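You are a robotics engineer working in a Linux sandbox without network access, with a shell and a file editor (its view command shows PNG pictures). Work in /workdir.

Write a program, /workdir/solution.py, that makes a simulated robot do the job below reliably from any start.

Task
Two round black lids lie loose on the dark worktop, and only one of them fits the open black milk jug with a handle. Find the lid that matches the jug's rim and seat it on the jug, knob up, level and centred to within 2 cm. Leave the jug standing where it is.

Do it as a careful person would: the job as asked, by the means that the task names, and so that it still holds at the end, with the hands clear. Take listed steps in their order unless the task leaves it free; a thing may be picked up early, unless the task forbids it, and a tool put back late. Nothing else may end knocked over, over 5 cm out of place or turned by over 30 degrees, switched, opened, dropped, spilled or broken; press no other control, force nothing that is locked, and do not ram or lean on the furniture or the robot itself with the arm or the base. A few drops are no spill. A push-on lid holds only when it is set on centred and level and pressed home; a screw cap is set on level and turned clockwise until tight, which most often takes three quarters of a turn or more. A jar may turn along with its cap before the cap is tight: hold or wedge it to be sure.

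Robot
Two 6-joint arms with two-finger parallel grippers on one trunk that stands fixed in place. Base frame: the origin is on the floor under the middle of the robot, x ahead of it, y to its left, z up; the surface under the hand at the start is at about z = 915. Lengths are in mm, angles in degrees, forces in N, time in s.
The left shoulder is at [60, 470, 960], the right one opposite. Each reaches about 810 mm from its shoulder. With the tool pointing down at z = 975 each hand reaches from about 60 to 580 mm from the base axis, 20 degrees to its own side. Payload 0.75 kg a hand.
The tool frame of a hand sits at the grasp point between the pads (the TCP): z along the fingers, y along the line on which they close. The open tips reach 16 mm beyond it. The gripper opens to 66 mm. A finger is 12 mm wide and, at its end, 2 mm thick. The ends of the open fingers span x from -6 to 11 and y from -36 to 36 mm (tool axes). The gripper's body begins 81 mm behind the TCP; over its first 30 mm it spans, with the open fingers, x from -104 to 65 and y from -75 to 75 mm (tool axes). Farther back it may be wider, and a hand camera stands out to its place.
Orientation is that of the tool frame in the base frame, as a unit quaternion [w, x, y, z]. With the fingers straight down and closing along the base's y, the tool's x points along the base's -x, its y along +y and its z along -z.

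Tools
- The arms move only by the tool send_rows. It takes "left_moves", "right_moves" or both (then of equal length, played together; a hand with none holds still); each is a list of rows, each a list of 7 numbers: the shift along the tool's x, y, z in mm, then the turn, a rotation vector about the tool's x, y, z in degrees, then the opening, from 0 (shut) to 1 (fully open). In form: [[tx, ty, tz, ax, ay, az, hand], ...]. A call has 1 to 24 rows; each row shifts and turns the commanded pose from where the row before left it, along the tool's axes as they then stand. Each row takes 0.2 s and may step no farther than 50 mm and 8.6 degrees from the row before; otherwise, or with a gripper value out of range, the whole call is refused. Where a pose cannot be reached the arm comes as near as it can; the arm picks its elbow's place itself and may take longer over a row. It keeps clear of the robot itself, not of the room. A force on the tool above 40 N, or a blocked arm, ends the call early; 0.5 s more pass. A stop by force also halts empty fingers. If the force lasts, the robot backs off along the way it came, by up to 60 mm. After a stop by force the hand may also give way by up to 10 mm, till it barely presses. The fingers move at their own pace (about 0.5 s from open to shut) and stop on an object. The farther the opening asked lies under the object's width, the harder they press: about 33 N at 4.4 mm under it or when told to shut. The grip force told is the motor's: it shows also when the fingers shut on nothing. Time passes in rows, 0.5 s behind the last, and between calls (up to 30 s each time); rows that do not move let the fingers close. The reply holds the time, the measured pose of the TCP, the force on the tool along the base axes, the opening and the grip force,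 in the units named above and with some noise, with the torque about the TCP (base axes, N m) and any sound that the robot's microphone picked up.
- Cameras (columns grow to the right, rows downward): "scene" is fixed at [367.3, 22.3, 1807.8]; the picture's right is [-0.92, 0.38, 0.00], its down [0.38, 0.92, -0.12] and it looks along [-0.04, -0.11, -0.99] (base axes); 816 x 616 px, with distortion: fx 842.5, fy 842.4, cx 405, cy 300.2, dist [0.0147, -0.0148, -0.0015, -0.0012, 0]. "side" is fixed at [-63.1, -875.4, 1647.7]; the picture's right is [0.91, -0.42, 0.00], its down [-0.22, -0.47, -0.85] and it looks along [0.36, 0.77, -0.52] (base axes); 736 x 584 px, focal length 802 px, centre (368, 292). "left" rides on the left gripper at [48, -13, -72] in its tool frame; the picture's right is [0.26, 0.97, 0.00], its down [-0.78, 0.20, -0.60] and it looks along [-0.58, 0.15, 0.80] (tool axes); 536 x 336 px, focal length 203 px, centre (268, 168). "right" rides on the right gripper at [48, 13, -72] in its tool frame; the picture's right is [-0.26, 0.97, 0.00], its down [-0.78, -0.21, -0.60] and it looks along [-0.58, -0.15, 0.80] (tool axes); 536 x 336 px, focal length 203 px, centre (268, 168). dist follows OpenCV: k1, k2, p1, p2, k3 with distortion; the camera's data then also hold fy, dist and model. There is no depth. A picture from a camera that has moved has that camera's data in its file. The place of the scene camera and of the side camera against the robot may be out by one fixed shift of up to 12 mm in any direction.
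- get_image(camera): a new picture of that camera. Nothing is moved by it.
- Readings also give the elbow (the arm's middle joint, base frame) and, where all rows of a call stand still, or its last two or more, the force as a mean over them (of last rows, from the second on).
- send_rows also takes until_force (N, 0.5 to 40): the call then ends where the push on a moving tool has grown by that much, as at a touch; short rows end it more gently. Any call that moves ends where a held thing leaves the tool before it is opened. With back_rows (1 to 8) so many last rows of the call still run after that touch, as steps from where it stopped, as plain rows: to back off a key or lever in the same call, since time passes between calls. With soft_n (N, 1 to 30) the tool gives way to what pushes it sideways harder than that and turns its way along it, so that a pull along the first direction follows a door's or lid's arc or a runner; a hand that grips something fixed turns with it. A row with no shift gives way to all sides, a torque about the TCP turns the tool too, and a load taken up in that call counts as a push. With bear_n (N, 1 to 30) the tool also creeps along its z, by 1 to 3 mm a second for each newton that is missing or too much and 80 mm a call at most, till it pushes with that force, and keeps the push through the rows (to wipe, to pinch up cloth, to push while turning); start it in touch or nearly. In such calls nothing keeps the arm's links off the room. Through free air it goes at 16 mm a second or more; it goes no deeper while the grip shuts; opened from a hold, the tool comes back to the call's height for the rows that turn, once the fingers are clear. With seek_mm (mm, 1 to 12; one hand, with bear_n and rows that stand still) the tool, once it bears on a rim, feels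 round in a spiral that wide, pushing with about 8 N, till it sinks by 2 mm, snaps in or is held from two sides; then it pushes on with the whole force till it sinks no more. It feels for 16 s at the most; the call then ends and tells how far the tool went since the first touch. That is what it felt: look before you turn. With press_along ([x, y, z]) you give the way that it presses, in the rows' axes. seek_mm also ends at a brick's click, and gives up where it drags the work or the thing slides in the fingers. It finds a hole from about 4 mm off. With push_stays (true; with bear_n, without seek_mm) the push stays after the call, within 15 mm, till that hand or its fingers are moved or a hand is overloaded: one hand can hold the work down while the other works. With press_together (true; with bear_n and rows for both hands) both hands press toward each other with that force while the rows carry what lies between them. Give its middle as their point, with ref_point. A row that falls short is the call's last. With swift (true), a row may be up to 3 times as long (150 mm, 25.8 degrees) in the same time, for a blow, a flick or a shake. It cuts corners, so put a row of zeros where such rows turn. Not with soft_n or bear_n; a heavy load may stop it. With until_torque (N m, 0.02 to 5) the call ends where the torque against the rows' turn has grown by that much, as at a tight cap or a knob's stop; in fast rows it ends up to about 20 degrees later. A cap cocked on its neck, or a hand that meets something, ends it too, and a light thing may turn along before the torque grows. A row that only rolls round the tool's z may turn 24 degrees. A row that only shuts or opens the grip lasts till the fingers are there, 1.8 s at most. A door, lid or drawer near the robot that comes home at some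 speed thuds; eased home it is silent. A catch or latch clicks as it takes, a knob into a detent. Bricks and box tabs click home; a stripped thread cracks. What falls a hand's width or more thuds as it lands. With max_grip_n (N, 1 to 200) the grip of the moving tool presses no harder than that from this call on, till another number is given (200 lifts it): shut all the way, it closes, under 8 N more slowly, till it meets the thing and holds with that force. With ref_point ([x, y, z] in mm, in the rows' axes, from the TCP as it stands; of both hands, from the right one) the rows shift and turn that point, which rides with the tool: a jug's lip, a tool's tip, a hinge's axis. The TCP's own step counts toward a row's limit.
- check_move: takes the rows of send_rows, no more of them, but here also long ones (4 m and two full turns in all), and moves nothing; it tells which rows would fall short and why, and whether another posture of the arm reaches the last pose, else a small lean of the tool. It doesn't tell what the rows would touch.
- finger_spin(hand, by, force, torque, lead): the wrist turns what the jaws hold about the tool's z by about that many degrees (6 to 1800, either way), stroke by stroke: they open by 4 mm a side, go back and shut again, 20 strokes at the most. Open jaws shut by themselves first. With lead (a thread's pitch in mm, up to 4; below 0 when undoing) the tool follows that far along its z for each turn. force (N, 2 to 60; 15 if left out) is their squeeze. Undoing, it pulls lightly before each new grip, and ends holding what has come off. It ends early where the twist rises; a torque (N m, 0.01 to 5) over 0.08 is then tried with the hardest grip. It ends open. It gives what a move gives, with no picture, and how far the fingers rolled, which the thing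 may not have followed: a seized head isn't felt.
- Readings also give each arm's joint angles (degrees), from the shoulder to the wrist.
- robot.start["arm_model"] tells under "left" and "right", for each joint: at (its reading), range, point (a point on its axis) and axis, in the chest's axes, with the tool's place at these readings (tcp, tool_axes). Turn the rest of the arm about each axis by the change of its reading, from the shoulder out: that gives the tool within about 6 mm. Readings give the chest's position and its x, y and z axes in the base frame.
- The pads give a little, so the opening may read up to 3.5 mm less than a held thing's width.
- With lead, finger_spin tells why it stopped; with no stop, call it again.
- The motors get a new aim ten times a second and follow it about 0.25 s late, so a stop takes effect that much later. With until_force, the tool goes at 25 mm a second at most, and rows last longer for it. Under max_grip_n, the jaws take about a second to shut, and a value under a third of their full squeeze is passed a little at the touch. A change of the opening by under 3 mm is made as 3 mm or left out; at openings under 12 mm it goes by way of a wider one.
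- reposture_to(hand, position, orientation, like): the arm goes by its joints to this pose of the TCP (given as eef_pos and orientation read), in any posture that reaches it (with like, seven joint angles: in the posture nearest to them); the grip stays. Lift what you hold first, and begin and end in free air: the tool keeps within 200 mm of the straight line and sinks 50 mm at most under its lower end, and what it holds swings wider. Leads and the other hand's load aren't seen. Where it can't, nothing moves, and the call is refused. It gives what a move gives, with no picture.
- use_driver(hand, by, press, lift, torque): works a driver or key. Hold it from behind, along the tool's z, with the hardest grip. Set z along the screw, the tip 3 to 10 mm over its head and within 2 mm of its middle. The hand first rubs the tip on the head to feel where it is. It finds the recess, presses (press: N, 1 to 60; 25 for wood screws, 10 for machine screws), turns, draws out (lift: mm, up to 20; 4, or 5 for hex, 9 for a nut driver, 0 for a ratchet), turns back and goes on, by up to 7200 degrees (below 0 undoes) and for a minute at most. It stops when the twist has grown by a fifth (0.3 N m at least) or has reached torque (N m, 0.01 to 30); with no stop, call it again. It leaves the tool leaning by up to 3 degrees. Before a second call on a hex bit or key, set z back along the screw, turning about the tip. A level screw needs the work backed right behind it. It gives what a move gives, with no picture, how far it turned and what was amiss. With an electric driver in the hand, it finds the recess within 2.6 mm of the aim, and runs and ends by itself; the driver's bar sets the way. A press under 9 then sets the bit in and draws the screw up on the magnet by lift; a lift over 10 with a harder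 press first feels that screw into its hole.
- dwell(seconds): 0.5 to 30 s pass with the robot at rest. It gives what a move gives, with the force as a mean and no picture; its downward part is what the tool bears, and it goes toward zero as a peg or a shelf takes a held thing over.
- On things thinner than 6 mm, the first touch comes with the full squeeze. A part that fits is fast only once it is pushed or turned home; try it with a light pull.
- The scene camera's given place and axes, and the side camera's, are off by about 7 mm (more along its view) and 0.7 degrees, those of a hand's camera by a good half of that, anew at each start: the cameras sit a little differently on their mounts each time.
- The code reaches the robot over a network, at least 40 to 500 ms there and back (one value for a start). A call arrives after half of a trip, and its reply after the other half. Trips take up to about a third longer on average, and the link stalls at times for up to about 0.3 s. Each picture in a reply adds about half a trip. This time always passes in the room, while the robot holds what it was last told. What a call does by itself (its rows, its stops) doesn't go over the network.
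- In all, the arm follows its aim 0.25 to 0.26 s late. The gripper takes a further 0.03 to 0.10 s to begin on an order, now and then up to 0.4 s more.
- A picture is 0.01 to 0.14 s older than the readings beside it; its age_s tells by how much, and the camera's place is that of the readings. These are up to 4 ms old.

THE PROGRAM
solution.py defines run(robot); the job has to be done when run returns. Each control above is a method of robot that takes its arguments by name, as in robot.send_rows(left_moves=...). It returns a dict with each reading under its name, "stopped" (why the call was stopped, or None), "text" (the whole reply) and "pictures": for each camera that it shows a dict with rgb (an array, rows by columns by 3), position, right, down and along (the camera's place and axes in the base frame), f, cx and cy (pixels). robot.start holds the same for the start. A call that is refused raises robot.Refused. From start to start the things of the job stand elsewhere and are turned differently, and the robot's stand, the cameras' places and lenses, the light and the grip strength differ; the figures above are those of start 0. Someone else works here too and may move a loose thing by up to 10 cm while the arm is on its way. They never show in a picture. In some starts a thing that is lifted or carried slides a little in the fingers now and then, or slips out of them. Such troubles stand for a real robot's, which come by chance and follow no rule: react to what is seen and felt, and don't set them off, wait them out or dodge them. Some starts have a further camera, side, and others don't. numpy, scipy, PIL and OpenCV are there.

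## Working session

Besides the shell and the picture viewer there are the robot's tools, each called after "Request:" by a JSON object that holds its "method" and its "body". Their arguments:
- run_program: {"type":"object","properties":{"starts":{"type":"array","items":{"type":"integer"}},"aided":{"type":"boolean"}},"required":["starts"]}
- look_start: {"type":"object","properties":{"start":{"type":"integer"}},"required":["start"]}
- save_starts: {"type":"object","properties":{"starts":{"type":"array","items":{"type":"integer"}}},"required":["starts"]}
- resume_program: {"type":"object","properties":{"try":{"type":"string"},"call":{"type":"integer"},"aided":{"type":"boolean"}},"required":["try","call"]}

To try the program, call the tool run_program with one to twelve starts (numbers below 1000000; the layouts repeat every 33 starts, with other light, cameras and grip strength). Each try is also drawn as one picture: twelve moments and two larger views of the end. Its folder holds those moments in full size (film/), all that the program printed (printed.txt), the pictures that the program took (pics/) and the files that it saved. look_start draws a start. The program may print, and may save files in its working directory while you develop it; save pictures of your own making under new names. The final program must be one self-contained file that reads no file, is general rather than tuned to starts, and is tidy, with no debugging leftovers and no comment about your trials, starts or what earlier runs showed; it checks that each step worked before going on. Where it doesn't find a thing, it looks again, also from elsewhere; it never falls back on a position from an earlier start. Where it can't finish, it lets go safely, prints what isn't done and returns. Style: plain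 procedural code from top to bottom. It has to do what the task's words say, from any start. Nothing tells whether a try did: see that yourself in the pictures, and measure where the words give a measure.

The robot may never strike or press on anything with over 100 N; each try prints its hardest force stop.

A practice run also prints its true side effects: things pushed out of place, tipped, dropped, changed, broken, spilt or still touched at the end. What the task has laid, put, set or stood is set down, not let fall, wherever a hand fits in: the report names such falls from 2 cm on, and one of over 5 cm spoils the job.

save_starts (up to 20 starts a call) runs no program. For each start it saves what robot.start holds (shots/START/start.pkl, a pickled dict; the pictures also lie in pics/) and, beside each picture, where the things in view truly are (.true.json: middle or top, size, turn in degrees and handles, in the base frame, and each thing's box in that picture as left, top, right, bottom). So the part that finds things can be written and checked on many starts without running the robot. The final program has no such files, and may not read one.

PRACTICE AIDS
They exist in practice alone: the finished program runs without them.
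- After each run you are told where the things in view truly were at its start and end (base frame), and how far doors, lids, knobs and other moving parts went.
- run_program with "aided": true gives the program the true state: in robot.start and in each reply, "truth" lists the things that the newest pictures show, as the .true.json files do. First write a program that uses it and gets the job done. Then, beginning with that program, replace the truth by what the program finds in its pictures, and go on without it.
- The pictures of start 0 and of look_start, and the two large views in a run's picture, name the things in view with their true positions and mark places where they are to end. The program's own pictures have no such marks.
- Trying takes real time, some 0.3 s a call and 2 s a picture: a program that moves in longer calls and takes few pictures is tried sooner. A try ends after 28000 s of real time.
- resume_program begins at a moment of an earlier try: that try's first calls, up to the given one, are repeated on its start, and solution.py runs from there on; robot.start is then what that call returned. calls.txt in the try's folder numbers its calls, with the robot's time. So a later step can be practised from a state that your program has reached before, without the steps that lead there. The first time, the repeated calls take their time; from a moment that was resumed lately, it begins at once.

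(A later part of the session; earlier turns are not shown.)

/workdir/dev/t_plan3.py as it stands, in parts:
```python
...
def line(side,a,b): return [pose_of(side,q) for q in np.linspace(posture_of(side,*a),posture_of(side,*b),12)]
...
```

View /workdir/runs/025_start104/film.png

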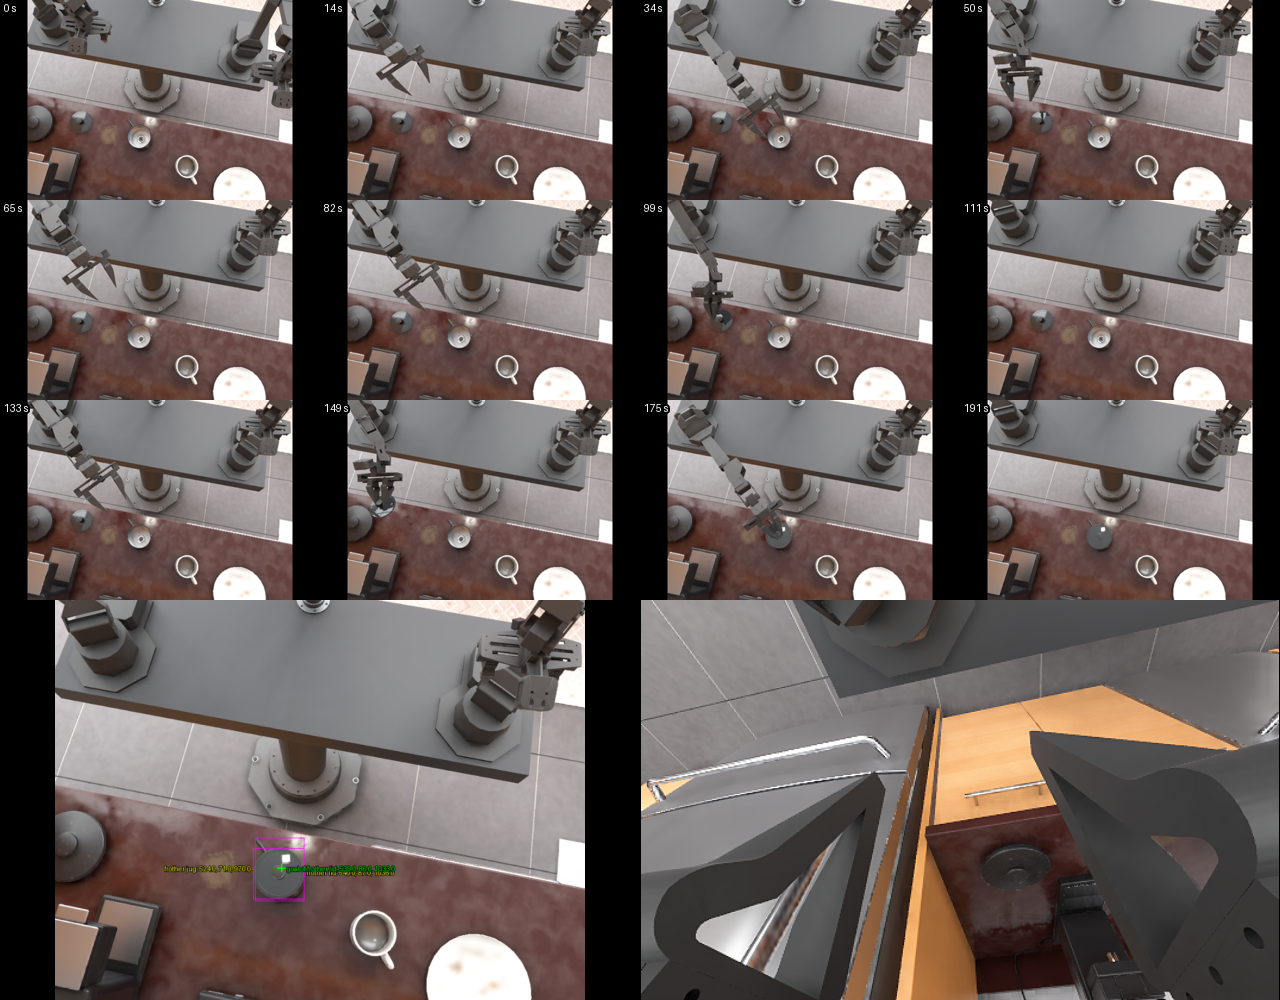

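```bash
cd /workdir/runs/025_start104; ls . pics film | head -90; cut -c1-170 calls.txt | head -90
```

```text
.:
calls.txt
film
film.png
pics
printed.txt
solution.py

film:
00_0s.png
01_14s.png
02_34s.png
03_50s.png
04_65s.png
05_82s.png
06_99s.png
07_111s.png
08_133s.png
09_149s.png
10_175s.png
11_191s.png

pics:
000_left.json
000_left.png
000_right.json
000_right.png
000_scene.json
000_scene.png
000_side.json
000_side.png
004_scene.json
004_scene.png
008_right.json
008_right.png
014_right.json
014_right.png
021_right.json
021_right.png
030_right.json
030_right.png
033_right.json
033_right.png
039_scene.json
039_scene.png
047_right.json
047_right.png
052_right.json
052_right.png
060_right.json
060_right.png
063_right.json
063_right.png
066_right.json
066_right.png
079_scene.json
079_scene.png
083_right.json
083_right.png
089_right.json
089_right.png
095_right.json
095_right.png
098_right.json
098_right.png
100_right.json
100_right.png
107_right.json
107_right.png
129_right.json
129_right.png
131_right.json
131_right.png
133_right.json
133_right.png
138_scene.json
138_scene.png
1 3.2 s send_rows
2 6.8 s send_rows
3 6.8 s get_image
4 14.4 s send_rows
5 16.3 s send_rows
6 16.4 s get_image
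7 18.6 s send_rows
8 19.8 s send_rows
9 20.8 s send_rows
10 23.8 s send_rows
11 23.8 s get_image
12 26.6 s send_rows
13 27.8 s send_rows
14 29.4 s send_rows
15 30.4 s send_rows
16 31.3 s send_rows
17 31.4 s get_image
18 34.2 s send_rows
19 36.1 s send_rows
20 38.7 s send_rows
21 41.9 s send_rows
22 42.9 s send_rows
23 43.9 s send_rows
24 43.9 s get_image
25 45.5 s send_rows
26 46.5 s send_rows
27 46.5 s get_image
28 50.3 s send_rows
29 51.9 s send_rows
30 57.2 s send_rows
31 57.3 s get_image
32 64.7 s send_rows
33 67.8 s send_rows
34 69.6 s send_rows
35 70.6 s send_rows
36 72.2 s send_rows
37 72.2 s get_image
38 75.0 s send_rows
39 76.1 s send_rows
40 77.7 s send_rows
41 77.8 s get_image
42 80.3 s send_rows
43 82.2 s send_rows
44 84.8 s send_rows
45 88.0 s send_rows
46 89.0 s send_rows
47 89.0 s get_image
48 90.6 s send_rows
49 91.6 s send_rows
50 91.7 s get_image
51 93.0 s send_rows
52 93.1 s get_image
53 94.2 s send_rows
54 95.2 s send_rows
55 96.5 s send_rows
56 98.9 s send_rows
57 100.3 s send_rows
58 103.0 s send_rows
59 104.6 s send_rows
60 110.0 s send_rows
61 110.8 s send_rows
62 110.9 s get_image
63 118.3 s send_rows
64 121.5 s send_rows
65 121.6 s get_image
66 124.3 s send_rows
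67 125.5 s send_rows
68 127.1 s send_rows
69 128.0 s send_rows
70 128.1 s get_image
71 130.8 s send_rows
72 132.8 s send_rows
73 135.3 s send_rows
74 138.5 s send_rows
75 138.6 s get_image
76 140.2 s send_rows
77 140.2 s get_image
78 141.6 s send_rows
79 141.6 s get_image
80 142.7 s send_rows
81 143.7 s send_rows
82 145.2 s send_rows
83 148.8 s send_rows
84 152.6 s send_rows
85 152.6 s get_image
86 154.5 s send_rows
87 156.3 s send_rows
88 157.2 s send_rows
89 158.8 s send_rows
90 159.8 s send_rows
```

```bash
cd /workdir/runs/025_start104; python3 -c "
import cv2,numpy as np
a=[cv2.imread('pics/'+n+'.png') for n in ('066_right','100_right')]
b=[cv2.resize(cv2.imread('pics/'+n+'.png')[280:616,0:536],(536,336)) for n in ('039_scene','079_scene')]
cv2.imwrite('/tmp/a.png',np.vstack([np.hstack(a),np.hstack(b)]))"
```

```text
(no output)
```

View /tmp/a.png

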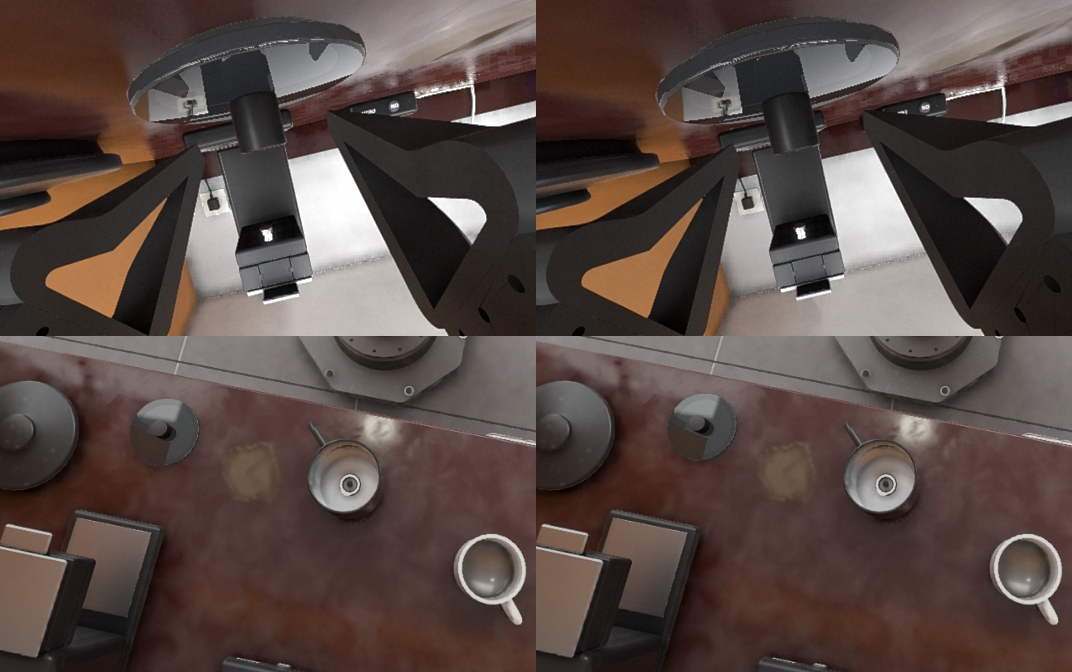

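Request:
{"method": "run_program", "body": {"starts": [111,112,113,114,115,116,117,118,119,120,121]}}

```text
start 111: the program ran to its end; ended at 86 s after 50 calls; force stops 3, the hardest at 40 N; side effects: none; picture: runs/026_start111/film.png
truly, at the start (base frame, mm): frother lid middle [422.0, -124.0, 932.0], turned -6.0 degrees; frother jug middle [565.0, 209.0, 970.0], turned 7.0 degrees; frother whisk middle [544.0, 206.0, 929.0], turned to 0.0 degrees (shut 0.0, open 360.0); used mug middle [573.0, 341.0, 961.0], turned 40.0 degrees; dishwasher rinse button middle [398.0, 360.0, 830.0], slid to -0.0 (shut 0.0, open 2.0); blender lid middle [510.0, -310.0, 934.0], turned 0.0 degrees; dishwasher wash button middle [398.0, 410.0, 830.0], slid to -0.0 (shut 0.0, open 2.0); capsule lid middle [678.0, -150.0, 1147.0], turned to -0.0 degrees (shut 0.0, open 100.0)
truly, at the end (base frame, mm): frother lid middle [545.0, 206.0, 1036.0], turned 73.0 degrees; frother jug middle [565.0, 209.0, 970.0], turned 7.0 degrees; dishwasher rinse button middle [398.0, 360.0, 830.0], slid to -0.0 (shut 0.0, open 2.0); blender lid middle [510.0, -310.0, 934.0], turned 0.0 degrees
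truly, parts that move: frother whisk turns from 0 (shut) to 360 (open) degrees: 0 at the start, 0 to 0 on the way, 0 at the end; dishwasher rinse button slides from 0 (shut) to 2 (open) mm: -0 at the start, -0 to -0 on the way, -0 at the end; dishwasher wash button slides from 0 (shut) to 2 (open) mm: -0 at the start, -0 to -0 on the way, -0 at the end; capsule lid turns from 0 (shut) to 100 (open) degrees: -0 at the start, -0 to -0 on the way, -0 at the end; frother button slides from 0 (shut) to 2 (open) mm: -0 at the start, -0 to -0 on the way, -0 at the end; short coffee button slides from 0 (shut) to 2 (open) mm: -0 at the start, -0 to -0 on the way, -0 at the end; long coffee button slides from 0 (shut) to 2 (open) mm: -0 at the start, -0 to -0 on the way, -0 at the end; pot cupboard right door turns from 0 (shut) to 88 (open) degrees: 0 at the start, 0 to 0 on the way, 0 at the end
The lid is seated on the jug.

start 112: the program ran to its end; ended at 87 s after 53 calls; force stops 0; side effects: none; picture: runs/026_start112/film.png
truly, at the start (base frame, mm): frother lid middle [430.0, -129.0, 932.0], turned 127.0 degrees; frother jug middle [415.0, 66.0, 970.0], turned 148.0 degrees; frother whisk middle [433.0, 55.0, 929.0], turned to 0.0 degrees (shut 0.0, open 360.0); used mug middle [523.0, 291.0, 961.0], turned 40.0 degrees; blender lid middle [460.0, -360.0, 934.0], turned 0.0 degrees; capsule lid middle [628.0, -200.0, 1147.0], turned to -0.0 degrees (shut 0.0, open 100.0); dishwasher rinse button middle [348.0, 310.0, 830.0], slid to -0.0 (shut 0.0, open 2.0); dishwasher wash button middle [348.0, 360.0, 830.0], slid to -0.0 (shut 0.0, open 2.0)
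truly, at the end (base frame, mm): frother lid middle [435.0, 55.0, 1036.0], turned 163.0 degrees; frother jug middle [415.0, 66.0, 970.0], turned 148.0 degrees; blender lid middle [460.0, -360.0, 934.0], turned 0.0 degrees; dishwasher wash button middle [348.0, 360.0, 830.0], slid to -0.0 (shut 0.0, open 2.0); dishwasher rinse button middle [348.0, 310.0, 830.0], slid to -0.0 (shut 0.0, open 2.0); used mug middle [523.0, 291.0, 961.0], turned 40.0 degrees
truly, parts that move: frother whisk turns from 0 (shut) to 360 (open) degrees: 0 at the start, 0 to 0 on the way, -0 at the end; capsule lid turns from 0 (shut) to 100 (open) degrees: -0 at the start, -0 to -0 on the way, -0 at the end; dishwasher rinse button slides from 0 (shut) to 2 (open) mm: -0 at the start, -0 to -0 on the way, -0 at the end; dishwasher wash button slides from 0 (shut) to 2 (open) mm: -0 at the start, -0 to -0 on the way, -0 at the end; short coffee button slides from 0 (shut) to 2 (open) mm: -0 at the start, -0 to -0 on the way, -0 at the end; frother button slides from 0 (shut) to 2 (open) mm: -0 at the start, -0 to -0 on the way, -0 at the end; long coffee button slides from 0 (shut) to 2 (open) mm: -0 at the start, -0 to -0 on the way, -0 at the end; pot cupboard left door turns from 0 (shut) to 88 (open) degrees: 0 at the start, 0 to 0 on the way, 0 at the end
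The lid is seated on the jug.

start 113: the program ran to its end; ended at 97 s after 52 calls; force stops 0; side effects: none; picture: runs/026_start113/film.png
truly, at the start (base frame, mm): frother lid middle [514.0, -104.0, 932.0], turned 11.0 degrees; frother jug middle [602.0, 57.0, 970.0], turned 25.0 degrees; blender lid middle [510.0, -360.0, 934.0], turned 0.0 degrees; capsule lid middle [678.0, -200.0, 1147.0], turned to -0.0 degrees (shut 0.0, open 100.0); frother whisk middle [583.0, 48.0, 929.0], turned to 0.0 degrees (shut 0.0, open 360.0); used mug middle [573.0, 291.0, 961.0], turned 40.0 degrees; dishwasher rinse button middle [398.0, 310.0, 830.0], slid to -0.0 (shut 0.0, open 2.0); dishwasher wash button middle [398.0, 360.0, 830.0], slid to -0.0 (shut 0.0, open 2.0)
truly, at the end (base frame, mm): frother lid middle [583.0, 46.0, 1036.0], turned 0.0 degrees; frother jug middle [601.0, 56.0, 970.0], turned 26.0 degrees; blender lid middle [510.0, -360.0, 934.0], turned 0.0 degrees
truly, parts that move: capsule lid turns from 0 (shut) to 100 (open) degrees: -0 at the start, -0 to -0 on the way, -0 at the end; frother whisk turns from 0 (shut) to 360 (open) degrees: 0 at the start, 0 to 0 on the way, -0 at the end; dishwasher rinse button slides from 0 (shut) to 2 (open) mm: -0 at the start, -0 to -0 on the way, -0 at the end; dishwasher wash button slides from 0 (shut) to 2 (open) mm: -0 at the start, -0 to -0 on the way, -0 at the end; frother button slides from 0 (shut) to 2 (open) mm: -0 at the start, -0 to -0 on the way, -0 at the end; pot cupboard left door turns from 0 (shut) to 88 (open) degrees: 0 at the start, 0 to 0 on the way, 0 at the end
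The lid is seated on the jug.

start 114: the program ran to its end; ended at 139 s after 95 calls; force stops 0; side effects: none; picture: runs/026_start114/film.png
truly, at the start (base frame, mm): frother lid middle [425.0, -24.0, 932.0], turned 100.0 degrees; frother jug middle [602.0, 74.0, 970.0], turned -95.0 degrees; used mug middle [573.0, 291.0, 961.0], turned 40.0 degrees; dishwasher rinse button middle [398.0, 310.0, 830.0], slid to -0.0 (shut 0.0, open 2.0); dishwasher wash button middle [398.0, 360.0, 830.0], slid to -0.0 (shut 0.0, open 2.0); frother whisk middle [604.0, 95.0, 929.0], turned to 0.0 degrees (shut 0.0, open 360.0); blender lid middle [510.0, -360.0, 934.0], turned 0.0 degrees; capsule lid middle [678.0, -200.0, 1147.0], turned to -0.0 degrees (shut 0.0, open 100.0)
truly, at the end (base frame, mm): frother lid middle [606.0, 94.0, 1036.0], turned 172.0 degrees; frother jug middle [603.0, 74.0, 970.0], turned -95.0 degrees; blender lid middle [510.0, -360.0, 934.0], turned 0.0 degrees
truly, parts that move: dishwasher rinse button slides from 0 (shut) to 2 (open) mm: -0 at the start, -0 to -0 on the way, -0 at the end; dishwasher wash button slides from 0 (shut) to 2 (open) mm: -0 at the start, -0 to -0 on the way, -0 at the end; frother whisk turns from 0 (shut) to 360 (open) degrees: 0 at the start, 0 to 0 on the way, 0 at the end; capsule lid turns from 0 (shut) to 100 (open) degrees: -0 at the start, -0 to -0 on the way, -0 at the end; frother button slides from 0 (shut) to 2 (open) mm: -0 at the start, -0 to -0 on the way, -0 at the end; short coffee button slides from 0 (shut) to 2 (open) mm: -0 at the start, -0 to -0 on the way, -0 at the end; long coffee button slides from 0 (shut) to 2 (open) mm: -0 at the start, -0 to -0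 on the way, -0 at the end; pot cupboard left door turns from 0 (shut) to 88 (open) degrees: 0 at the start, 0 to 0 on the way, 0 at the end
The lid is seated on the jug.

start 115: the program ran to its end; ended at 142 s after 76 calls; force stops 0; side effects: none; picture: runs/026_start115/film.png
truly, at the start (base frame, mm): frother lid middle [394.0, -132.0, 932.0], turned -97.0 degrees; frother jug middle [416.0, 135.0, 970.0], turned -149.0 degrees; frother whisk middle [434.0, 146.0, 929.0], turned to 0.0 degrees (shut 0.0, open 360.0); used mug middle [473.0, 291.0, 961.0], turned 40.0 degrees; capsule lid middle [578.0, -200.0, 1147.0], turned to -0.0 degrees (shut 0.0, open 100.0); blender lid middle [410.0, -360.0, 934.0], turned 0.0 degrees; frother button middle [623.0, 55.0, 935.0], slid to -0.0 (shut 0.0, open 2.0); short coffee button middle [680.0, -174.0, 1142.0], slid to -0.0 (shut 0.0, open 2.0); capsule coffee machine middle [658.0, -200.0, 1027.0], turned -90.0 degrees; long coffee button middle [680.0, -226.0, 1142.0], slid to -0.0 (shut 0.0, open 2.0)
truly, at the end (base frame, mm): frother lid middle [434.0, 145.0, 1036.0], turned -61.0 degrees; frother jug middle [416.0, 135.0, 970.0], turned -149.0 degrees; blender lid middle [410.0, -360.0, 934.0], turned 0.0 degrees; used mug middle [473.0, 291.0, 961.0], turned 40.0 degrees
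truly, parts that move: frother whisk turns from 0 (shut) to 360 (open) degrees: 0 at the start, 0 to 0 on the way, 0 at the end; capsule lid turns from 0 (shut) to 100 (open) degrees: -0 at the start, -0 to -0 on the way, -0 at the end; frother button slides from 0 (shut) to 2 (open) mm: -0 at the start, -0 to -0 on the way, -0 at the end; short coffee button slides from 0 (shut) to 2 (open) mm: -0 at the start, -0 to -0 on the way, -0 at the end; long coffee button slides from 0 (shut) to 2 (open) mm: -0 at the start, -0 to -0 on the way, -0 at the end
Looking again, as the lid is not where it was seen.
The lid is seated on the jug.

start 116: the program ran to its end; ended at 93 s after 49 calls; force stops 0; side effects: none; picture: runs/026_start116/film.png
truly, at the start (base frame, mm): frother lid middle [374.0, -177.0, 932.0], turned -11.0 degrees; frother jug middle [500.0, 85.0, 970.0], turned 67.0 degrees; frother whisk middle [492.0, 66.0, 929.0], turned to 0.0 degrees (shut 0.0, open 360.0); used mug middle [523.0, 291.0, 961.0], turned 40.0 degrees; blender lid middle [460.0, -360.0, 934.0], turned 0.0 degrees; capsule lid middle [628.0, -200.0, 1147.0], turned to -0.0 degrees (shut 0.0, open 100.0); dishwasher rinse button middle [348.0, 310.0, 830.0], slid to -0.0 (shut 0.0, open 2.0); dishwasher wash button middle [348.0, 360.0, 830.0], slid to -0.0 (shut 0.0, open 2.0); frother button middle [673.0, 55.0, 935.0], slid to -0.0 (shut 0.0, open 2.0)
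truly, at the end (base frame, mm): frother lid middle [493.0, 66.0, 1036.0], turned 9.0 degrees; frother jug middle [500.0, 85.0, 970.0], turned 67.0 degrees; blender lid middle [460.0, -360.0, 934.0], turned 0.0 degrees; used mug middle [523.0, 291.0, 961.0], turned 40.0 degrees
truly, parts that move: frother whisk turns from 0 (shut) to 360 (open) degrees: 0 at the start, 0 to 0 on the way, 0 at the end; capsule lid turns from 0 (shut) to 100 (open) degrees: -0 at the start, -0 to -0 on the way, -0 at the end; dishwasher rinse button slides from 0 (shut) to 2 (open) mm: -0 at the start, -0 to -0 on the way, -0 at the end; dishwasher wash button slides from 0 (shut) to 2 (open) mm: -0 at the start, -0 to -0 on the way, -0 at the end; frother button slides from 0 (shut) to 2 (open) mm: -0 at the start, -0 to -0 on the way, -0 at the end; short coffee button slides from 0 (shut) to 2 (open) mm: -0 at the start, -0 to -0 on the way, -0 at the end
The lid is seated on the jug.

start 117: the program ran to its end; ended at 129 s after 78 calls; force stops 1, the hardest at 40 N; side effects: none; picture: runs/026_start117/film.png
truly, at the start (base frame, mm): frother lid middle [485.0, -200.0, 932.0], turned -116.0 degrees; frother jug middle [507.0, 104.0, 970.0], turned -144.0 degrees; frother whisk middle [524.0, 116.0, 929.0], turned to 0.0 degrees (shut 0.0, open 360.0); fridge door middle [420.0, -1027.0, 1223.0], turned to -0.0 degrees (shut 0.0, open 105.0); dishwasher rinse button middle [448.0, 310.0, 830.0], slid to -0.0 (shut 0.0, open 2.0); used mug middle [623.0, 291.0, 961.0], turned 40.0 degrees
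truly, at the end (base frame, mm): frother lid middle [525.0, 116.0, 1036.0], turned -91.0 degrees; frother jug middle [507.0, 103.0, 970.0], turned -145.0 degrees
truly, parts that move: frother whisk turns from 0 (shut) to 360 (open) degrees: 0 at the start, 0 to 0 on the way, 0 at the end; fridge door turns from 0 (shut) to 105 (open) degrees: -0 at the start, -0 to -0 on the way, -0 at the end; dishwasher rinse button slides from 0 (shut) to 2 (open) mm: -0 at the start, -0 to -0 on the way, -0 at the end; capsule lid turns from 0 (shut) to 100 (open) degrees: -0 at the start, -0 to -0 on the way, -0 at the end; frother button slides from 0 (shut) to 2 (open) mm: -0 at the start, -0 to -0 on the way, -0 at the end; short coffee button slides from 0 (shut) to 2 (open) mm: -0 at the start, -0 to -0 on the way, -0 at the end; pot cupboard right door turns from 0 (shut) to 88 (open) degrees: 0 at the start, 0 to 0 on the way, 0 at the end
The lid is seated on the jug.

start 118: the program ran to its end; ended at 127 s after 79 calls; force stops 17, the hardest at 40 N; side effects: none; picture: runs/026_start118/film.png
truly, at the start (base frame, mm): frother lid middle [459.0, -205.0, 932.0], turned 106.0 degrees; frother jug middle [617.0, 13.0, 970.0], turned 130.0 degrees; blender lid middle [510.0, -360.0, 934.0], turned 0.0 degrees; capsule lid middle [678.0, -200.0, 1147.0], turned to -0.0 degrees (shut 0.0, open 100.0); used mug middle [573.0, 291.0, 961.0], turned 40.0 degrees; dishwasher rinse button middle [398.0, 310.0, 830.0], slid to -0.0 (shut 0.0, open 2.0); frother whisk middle [630.0, -3.0, 929.0], turned to 0.0 degrees (shut 0.0, open 360.0); dishwasher wash button middle [398.0, 360.0, 830.0], slid to -0.0 (shut 0.0, open 2.0)
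truly, at the end (base frame, mm): frother lid middle [631.0, -3.0, 1036.0], turned 115.0 degrees; frother jug middle [617.0, 13.0, 970.0], turned 130.0 degrees; dishwasher wash button middle [398.0, 360.0, 830.0], slid to -0.0 (shut 0.0, open 2.0); blender lid middle [510.0, -360.0, 934.0], turned 0.0 degrees; dishwasher rinse button middle [398.0, 310.0, 830.0], slid to -0.0 (shut 0.0, open 2.0)
truly, parts that move: capsule lid turns from 0 (shut) to 100 (open) degrees: -0 at the start, -0 to -0 on the way, -0 at the end; dishwasher rinse button slides from 0 (shut) to 2 (open) mm: -0 at the start, -0 to -0 on the way, -0 at the end; frother whisk turns from 0 (shut) to 360 (open) degrees: 0 at the start, 0 to 0 on the way, 0 at the end; dishwasher wash button slides from 0 (shut) to 2 (open) mm: -0 at the start, -0 to -0 on the way, -0 at the end; short coffee button slides from 0 (shut) to 2 (open) mm: -0 at the start, -0 to -0 on the way, -0 at the end; long coffee button slides from 0 (shut) to 2 (open) mm: -0 at the start, -0 to -0 on the way, -0 at the end; frother button slides from 0 (shut) to 2 (open) mm: -0 at the start, -0 to -0 on the way, -0 at the end; pot cupboard right door turns from 0 (shut) to 88 (open) degrees: 0 at the start, 0 to 0 on the way, 0 at the end
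The lid is seated on the jug.

start 119: the program ran to its end; ended at 111 s after 68 calls; force stops 15, the hardest at 40 N; side effects: none; picture: runs/026_start119/film.png
truly, at the start (base frame, mm): frother lid middle [457.0, -104.0, 932.0], turned 18.0 degrees; frother jug middle [631.0, 9.0, 970.0], turned 19.0 degrees; used mug middle [573.0, 291.0, 961.0], turned 40.0 degrees; dishwasher rinse button middle [398.0, 310.0, 830.0], slid to -0.0 (shut 0.0, open 2.0); blender lid middle [510.0, -360.0, 934.0], turned 0.0 degrees; capsule lid middle [678.0, -200.0, 1147.0], turned to -0.0 degrees (shut 0.0, open 100.0); frother whisk middle [611.0, 2.0, 929.0], turned to 0.0 degrees (shut 0.0, open 360.0); dishwasher wash button middle [398.0, 360.0, 830.0], slid to -0.0 (shut 0.0, open 2.0)
truly, at the end (base frame, mm): frother lid middle [612.0, 1.0, 1036.0], turned 43.0 degrees; frother jug middle [631.0, 9.0, 970.0], turned 19.0 degrees; blender lid middle [510.0, -360.0, 934.0], turned 0.0 degrees
truly, parts that move: dishwasher rinse button slides from 0 (shut) to 2 (open) mm: -0 at the start, -0 to -0 on the way, -0 at the end; capsule lid turns from 0 (shut) to 100 (open) degrees: -0 at the start, -0 to -0 on the way, -0 at the end; frother whisk turns from 0 (shut) to 360 (open) degrees: 0 at the start, 0 to 0 on the way, 0 at the end; dishwasher wash button slides from 0 (shut) to 2 (open) mm: -0 at the start, -0 to -0 on the way, -0 at the end; frother button slides from 0 (shut) to 2 (open) mm: -0 at the start, -0 to -0 on the way, -0 at the end; short coffee button slides from 0 (shut) to 2 (open) mm: -0 at the start, -0 to -0 on the way, -0 at the end; long coffee button slides from 0 (shut) to 2 (open) mm: -0 at the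 start, -0 to -0 on the way, -0 at the end; pot cupboard left door turns from 0 (shut) to 88 (open) degrees: 0 at the start, 0 to 0 on the way, 0 at the end
The lid is seated on the jug.

start 120: the program ran to its end; ended at 156 s after 83 calls; force stops 1, the hardest at 40 N; side effects: none; picture: runs/026_start120/film.png
truly, at the start (base frame, mm): frother lid middle [496.0, -45.0, 932.0], turned 95.0 degrees; frother jug middle [432.0, 112.0, 970.0], turned 137.0 degrees; frother whisk middle [447.0, 98.0, 929.0], turned to 0.0 degrees (shut 0.0, open 360.0); used mug middle [473.0, 291.0, 961.0], turned 40.0 degrees; capsule lid middle [578.0, -200.0, 1147.0], turned to -0.0 degrees (shut 0.0, open 100.0); blender lid middle [410.0, -360.0, 934.0], turned 0.0 degrees; frother button middle [623.0, 55.0, 935.0], slid to -0.0 (shut 0.0, open 2.0); short coffee button middle [680.0, -174.0, 1142.0], slid to -0.0 (shut 0.0, open 2.0); capsule coffee machine middle [658.0, -200.0, 1027.0], turned -90.0 degrees; long coffee button middle [680.0, -226.0, 1142.0], slid to -0.0 (shut 0.0, open 2.0); used plate middle [520.0, 500.0, 927.0], turned 40.0 degrees
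truly, at the end (base frame, mm): frother lid middle [447.0, 92.0, 1036.0], turned 129.0 degrees; frother jug middle [429.0, 106.0, 970.0], turned 142.0 degrees; blender lid middle [410.0, -360.0, 934.0], turned 0.0 degrees; used mug middle [473.0, 291.0, 961.0], turned 40.0 degrees; used plate middle [520.0, 500.0, 927.0], turned 40.0 degrees
truly, parts that move: frother whisk turns from 0 (shut) to 360 (open) degrees: 0 at the start, 0 to 0 on the way, 0 at the end; capsule lid turns from 0 (shut) to 100 (open) degrees: -0 at the start, -0 to -0 on the way, -0 at the end; frother button slides from 0 (shut) to 2 (open) mm: -0 at the start, -0 to -0 on the way, -0 at the end; short coffee button slides from 0 (shut) to 2 (open) mm: -0 at the start, -0 to -0 on the way, -0 at the end; long coffee button slides from 0 (shut) to 2 (open) mm: -0 at the start, -0 to -0 on the way, -0 at the end
Looking again, as the lid is not where it was seen.
The lid is seated on the jug.

start 121: the program ran to its end; ended at 177 s after 102 calls; force stops 0; side effects: none; picture: runs/026_start121/film.png
truly, at the start (base frame, mm): frother lid middle [320.0, -84.0, 932.0], turned -2.0 degrees; frother jug middle [541.0, 72.0, 970.0], turned 62.0 degrees; capsule lid middle [578.0, -200.0, 1147.0], turned to -0.0 degrees (shut 0.0, open 100.0); used mug middle [473.0, 291.0, 961.0], turned 40.0 degrees; frother whisk middle [531.0, 54.0, 929.0], turned to 0.0 degrees (shut 0.0, open 360.0); blender lid middle [410.0, -360.0, 934.0], turned 0.0 degrees; dishwasher rinse button middle [298.0, 310.0, 830.0], slid to -0.0 (shut 0.0, open 2.0); frother button middle [623.0, 55.0, 935.0], slid to -0.0 (shut 0.0, open 2.0); short coffee button middle [680.0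, -174.0, 1142.0], slid to -0.0 (shut 0.0, open 2.0); capsule coffee machine middle [658.0, -200.0, 1027.0], turned -90.0 degrees; long coffee button middle [680.0, -226.0, 1142.0], slid to -0.0 (shut 0.0, open 2.0)
truly, at the end (base frame, mm): frother lid middle [532.0, 55.0, 1036.0], turned 15.0 degrees; frother jug middle [541.0, 72.0, 970.0], turned 62.0 degrees; blender lid middle [410.0, -360.0, 934.0], turned 0.0 degrees; used mug middle [473.0, 291.0, 961.0], turned 40.0 degrees
truly, parts that move: capsule lid turns from 0 (shut) to 100 (open) degrees: -0 at the start, -0 to -0 on the way, -0 at the end; frother whisk turns from 0 (shut) to 360 (open) degrees: 0 at the start, 0 to 0 on the way, 0 at the end; dishwasher rinse button slides from 0 (shut) to 2 (open) mm: -0 at the start, -0 to -0 on the way, -0 at the end; frother button slides from 0 (shut) to 2 (open) mm: -0 at the start, -0 to -0 on the way, -0 at the end; short coffee button slides from 0 (shut) to 2 (open) mm: -0 at the start, -0 to -0 on the way, -0 at the end; long coffee button slides from 0 (shut) to 2 (open) mm: -0 at the start, -0 to -0 on the way, -0 at the end; dishwasher wash button slides from 0 (shut) to 2 (open) mm: -0 at the start, -0 to -0 on the way, -0 at the end
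Looking again, as the lid is not where it was seen.
The lid is seated on the jug.
```

```bash
cd /workdir; cmp solution.py dev/final.py && cmp solution.py runs/026_start120/solution.py && echo same; ls runs | tail -12; cat runs/026_start120/calls.txt | tr '\n' ';' | sed 's/ s send_rows//g'; echo; ls runs/026_start120/pics | grep png | tr '\n' ' '
```

```text
same
025_start110
026_start111
026_start112
026_start113
026_start114
026_start115
026_start116
026_start117
026_start118
026_start119
026_start120
026_start121
1 3.9;2 7.7;3 7.8 s get_image;4 19.6;5 21.4;6 21.5 s get_image;7 26.6;8 27.8;9 29.4;10 32.5;11 32.5 s get_image;12 34.5;13 35.5;14 37.1;15 38.1;16 39.5;17 39.6 s get_image;18 42.4;19 44.0;20 47.2;21 50.6;22 50.7 s get_image;23 52.6;24 52.7 s get_image;25 56.7;26 58.3;27 62.9;28 63.0 s get_image;29 74.3;30 76.1;31 76.2 s get_image;32 82.3;33 83.5;34 87.3;35 89.7;36 89.8 s get_image;37 92.0;38 92.1 s get_image;39 94.8;40 96.4;41 98.8;42 102.3;43 102.4 s get_image;44 104.2;45 105.4;46 106.4;47 107.2;48 109.7;49 111.3;50 112.5;51 113.9;52 114.9;53 116.5;54 117.5;55 119.0;56 119.0 s get_image;57 120.9;58 121.9;59 122.0 s get_image;60 123.2;61 124.2;62 125.2;63 126.8;64 130.8;65 132.6;66 135.4;67 136.9;68 137.9;69 138.0 s get_image;70 139.7;71 140.7;72 140.8 s get_image;73 142.0;74 143.0;75 143.2 s get_image;76 145.2;77 145.3 s get_image;78 147.0;79 147.1 s get_image;80 149.7;81 151.3;82 155.7;83 155.8 s get_image;
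000_left.png 000_right.png 000_scene.png 000_side.png 004_scene.png 008_right.png 015_right.png 022_right.png 029_right.png 031_right.png 037_scene.png 041_left.png 048_left.png 050_left.png 057_left.png 072_left.png 075_left.png 088_left.png 091_left.png 094_left.png 097_left.png 099_left.png 104_scene.png 
```

View /workdir/runs/026_start120/film.png

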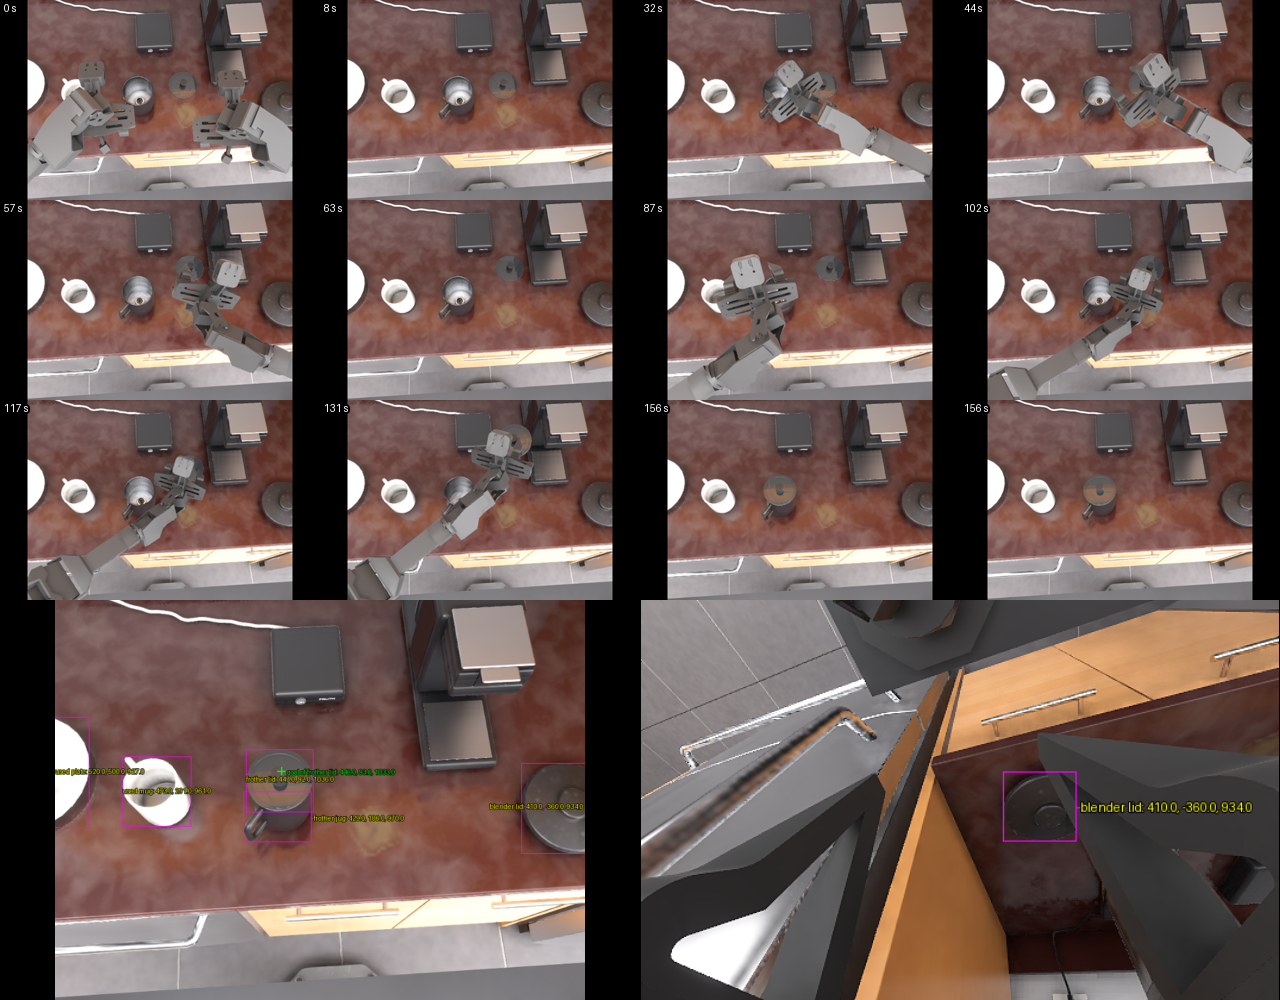

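```bash
cd /workdir/runs/026_start120; ls film; python3 -c "
import cv2,numpy as np,glob
F=sorted(glob.glob('film/*.png')); F=[F[i] for i in (1,5,7,8,9,11)]
ims=[]
for f in F:
    im=cv2.imread(f); print(f,im.shape)
    k=im.shape[1]/816
    c=cv2.resize(im[int(170*k):int(420*k),int(250*k):int(550*k)],(600,500),interpolation=cv2.INTER_CUBIC)
    for x in (100,200,300): cv2.line(c,(x,0),(x,499),(0,255,0),1)
    for y in (200,300,400): cv2.line(c,(0,y),(599,y),(0,255,0),1)
    cv2.putText(c,f[5:],(5,20),0,.7,(0,255,255),2); ims.append(c)
cv2.imwrite('/tmp/a.png',np.vstack([np.hstack(ims[:3]),np.hstack(ims[3:])]))"
```

```text
00_0s.png
01_8s.png
02_32s.png
03_44s.png
04_57s.png
05_63s.png
06_87s.png
07_102s.png
08_117s.png
09_131s.png
10_156s.png
11_156s.png
film/01_8s.png (400, 640, 3)
film/05_63s.png (400, 640, 3)
film/07_102s.png (400, 640, 3)
film/08_117s.png (400, 640, 3)
film/09_131s.png (400, 640, 3)
film/11_156s.png (400, 640, 3)
```

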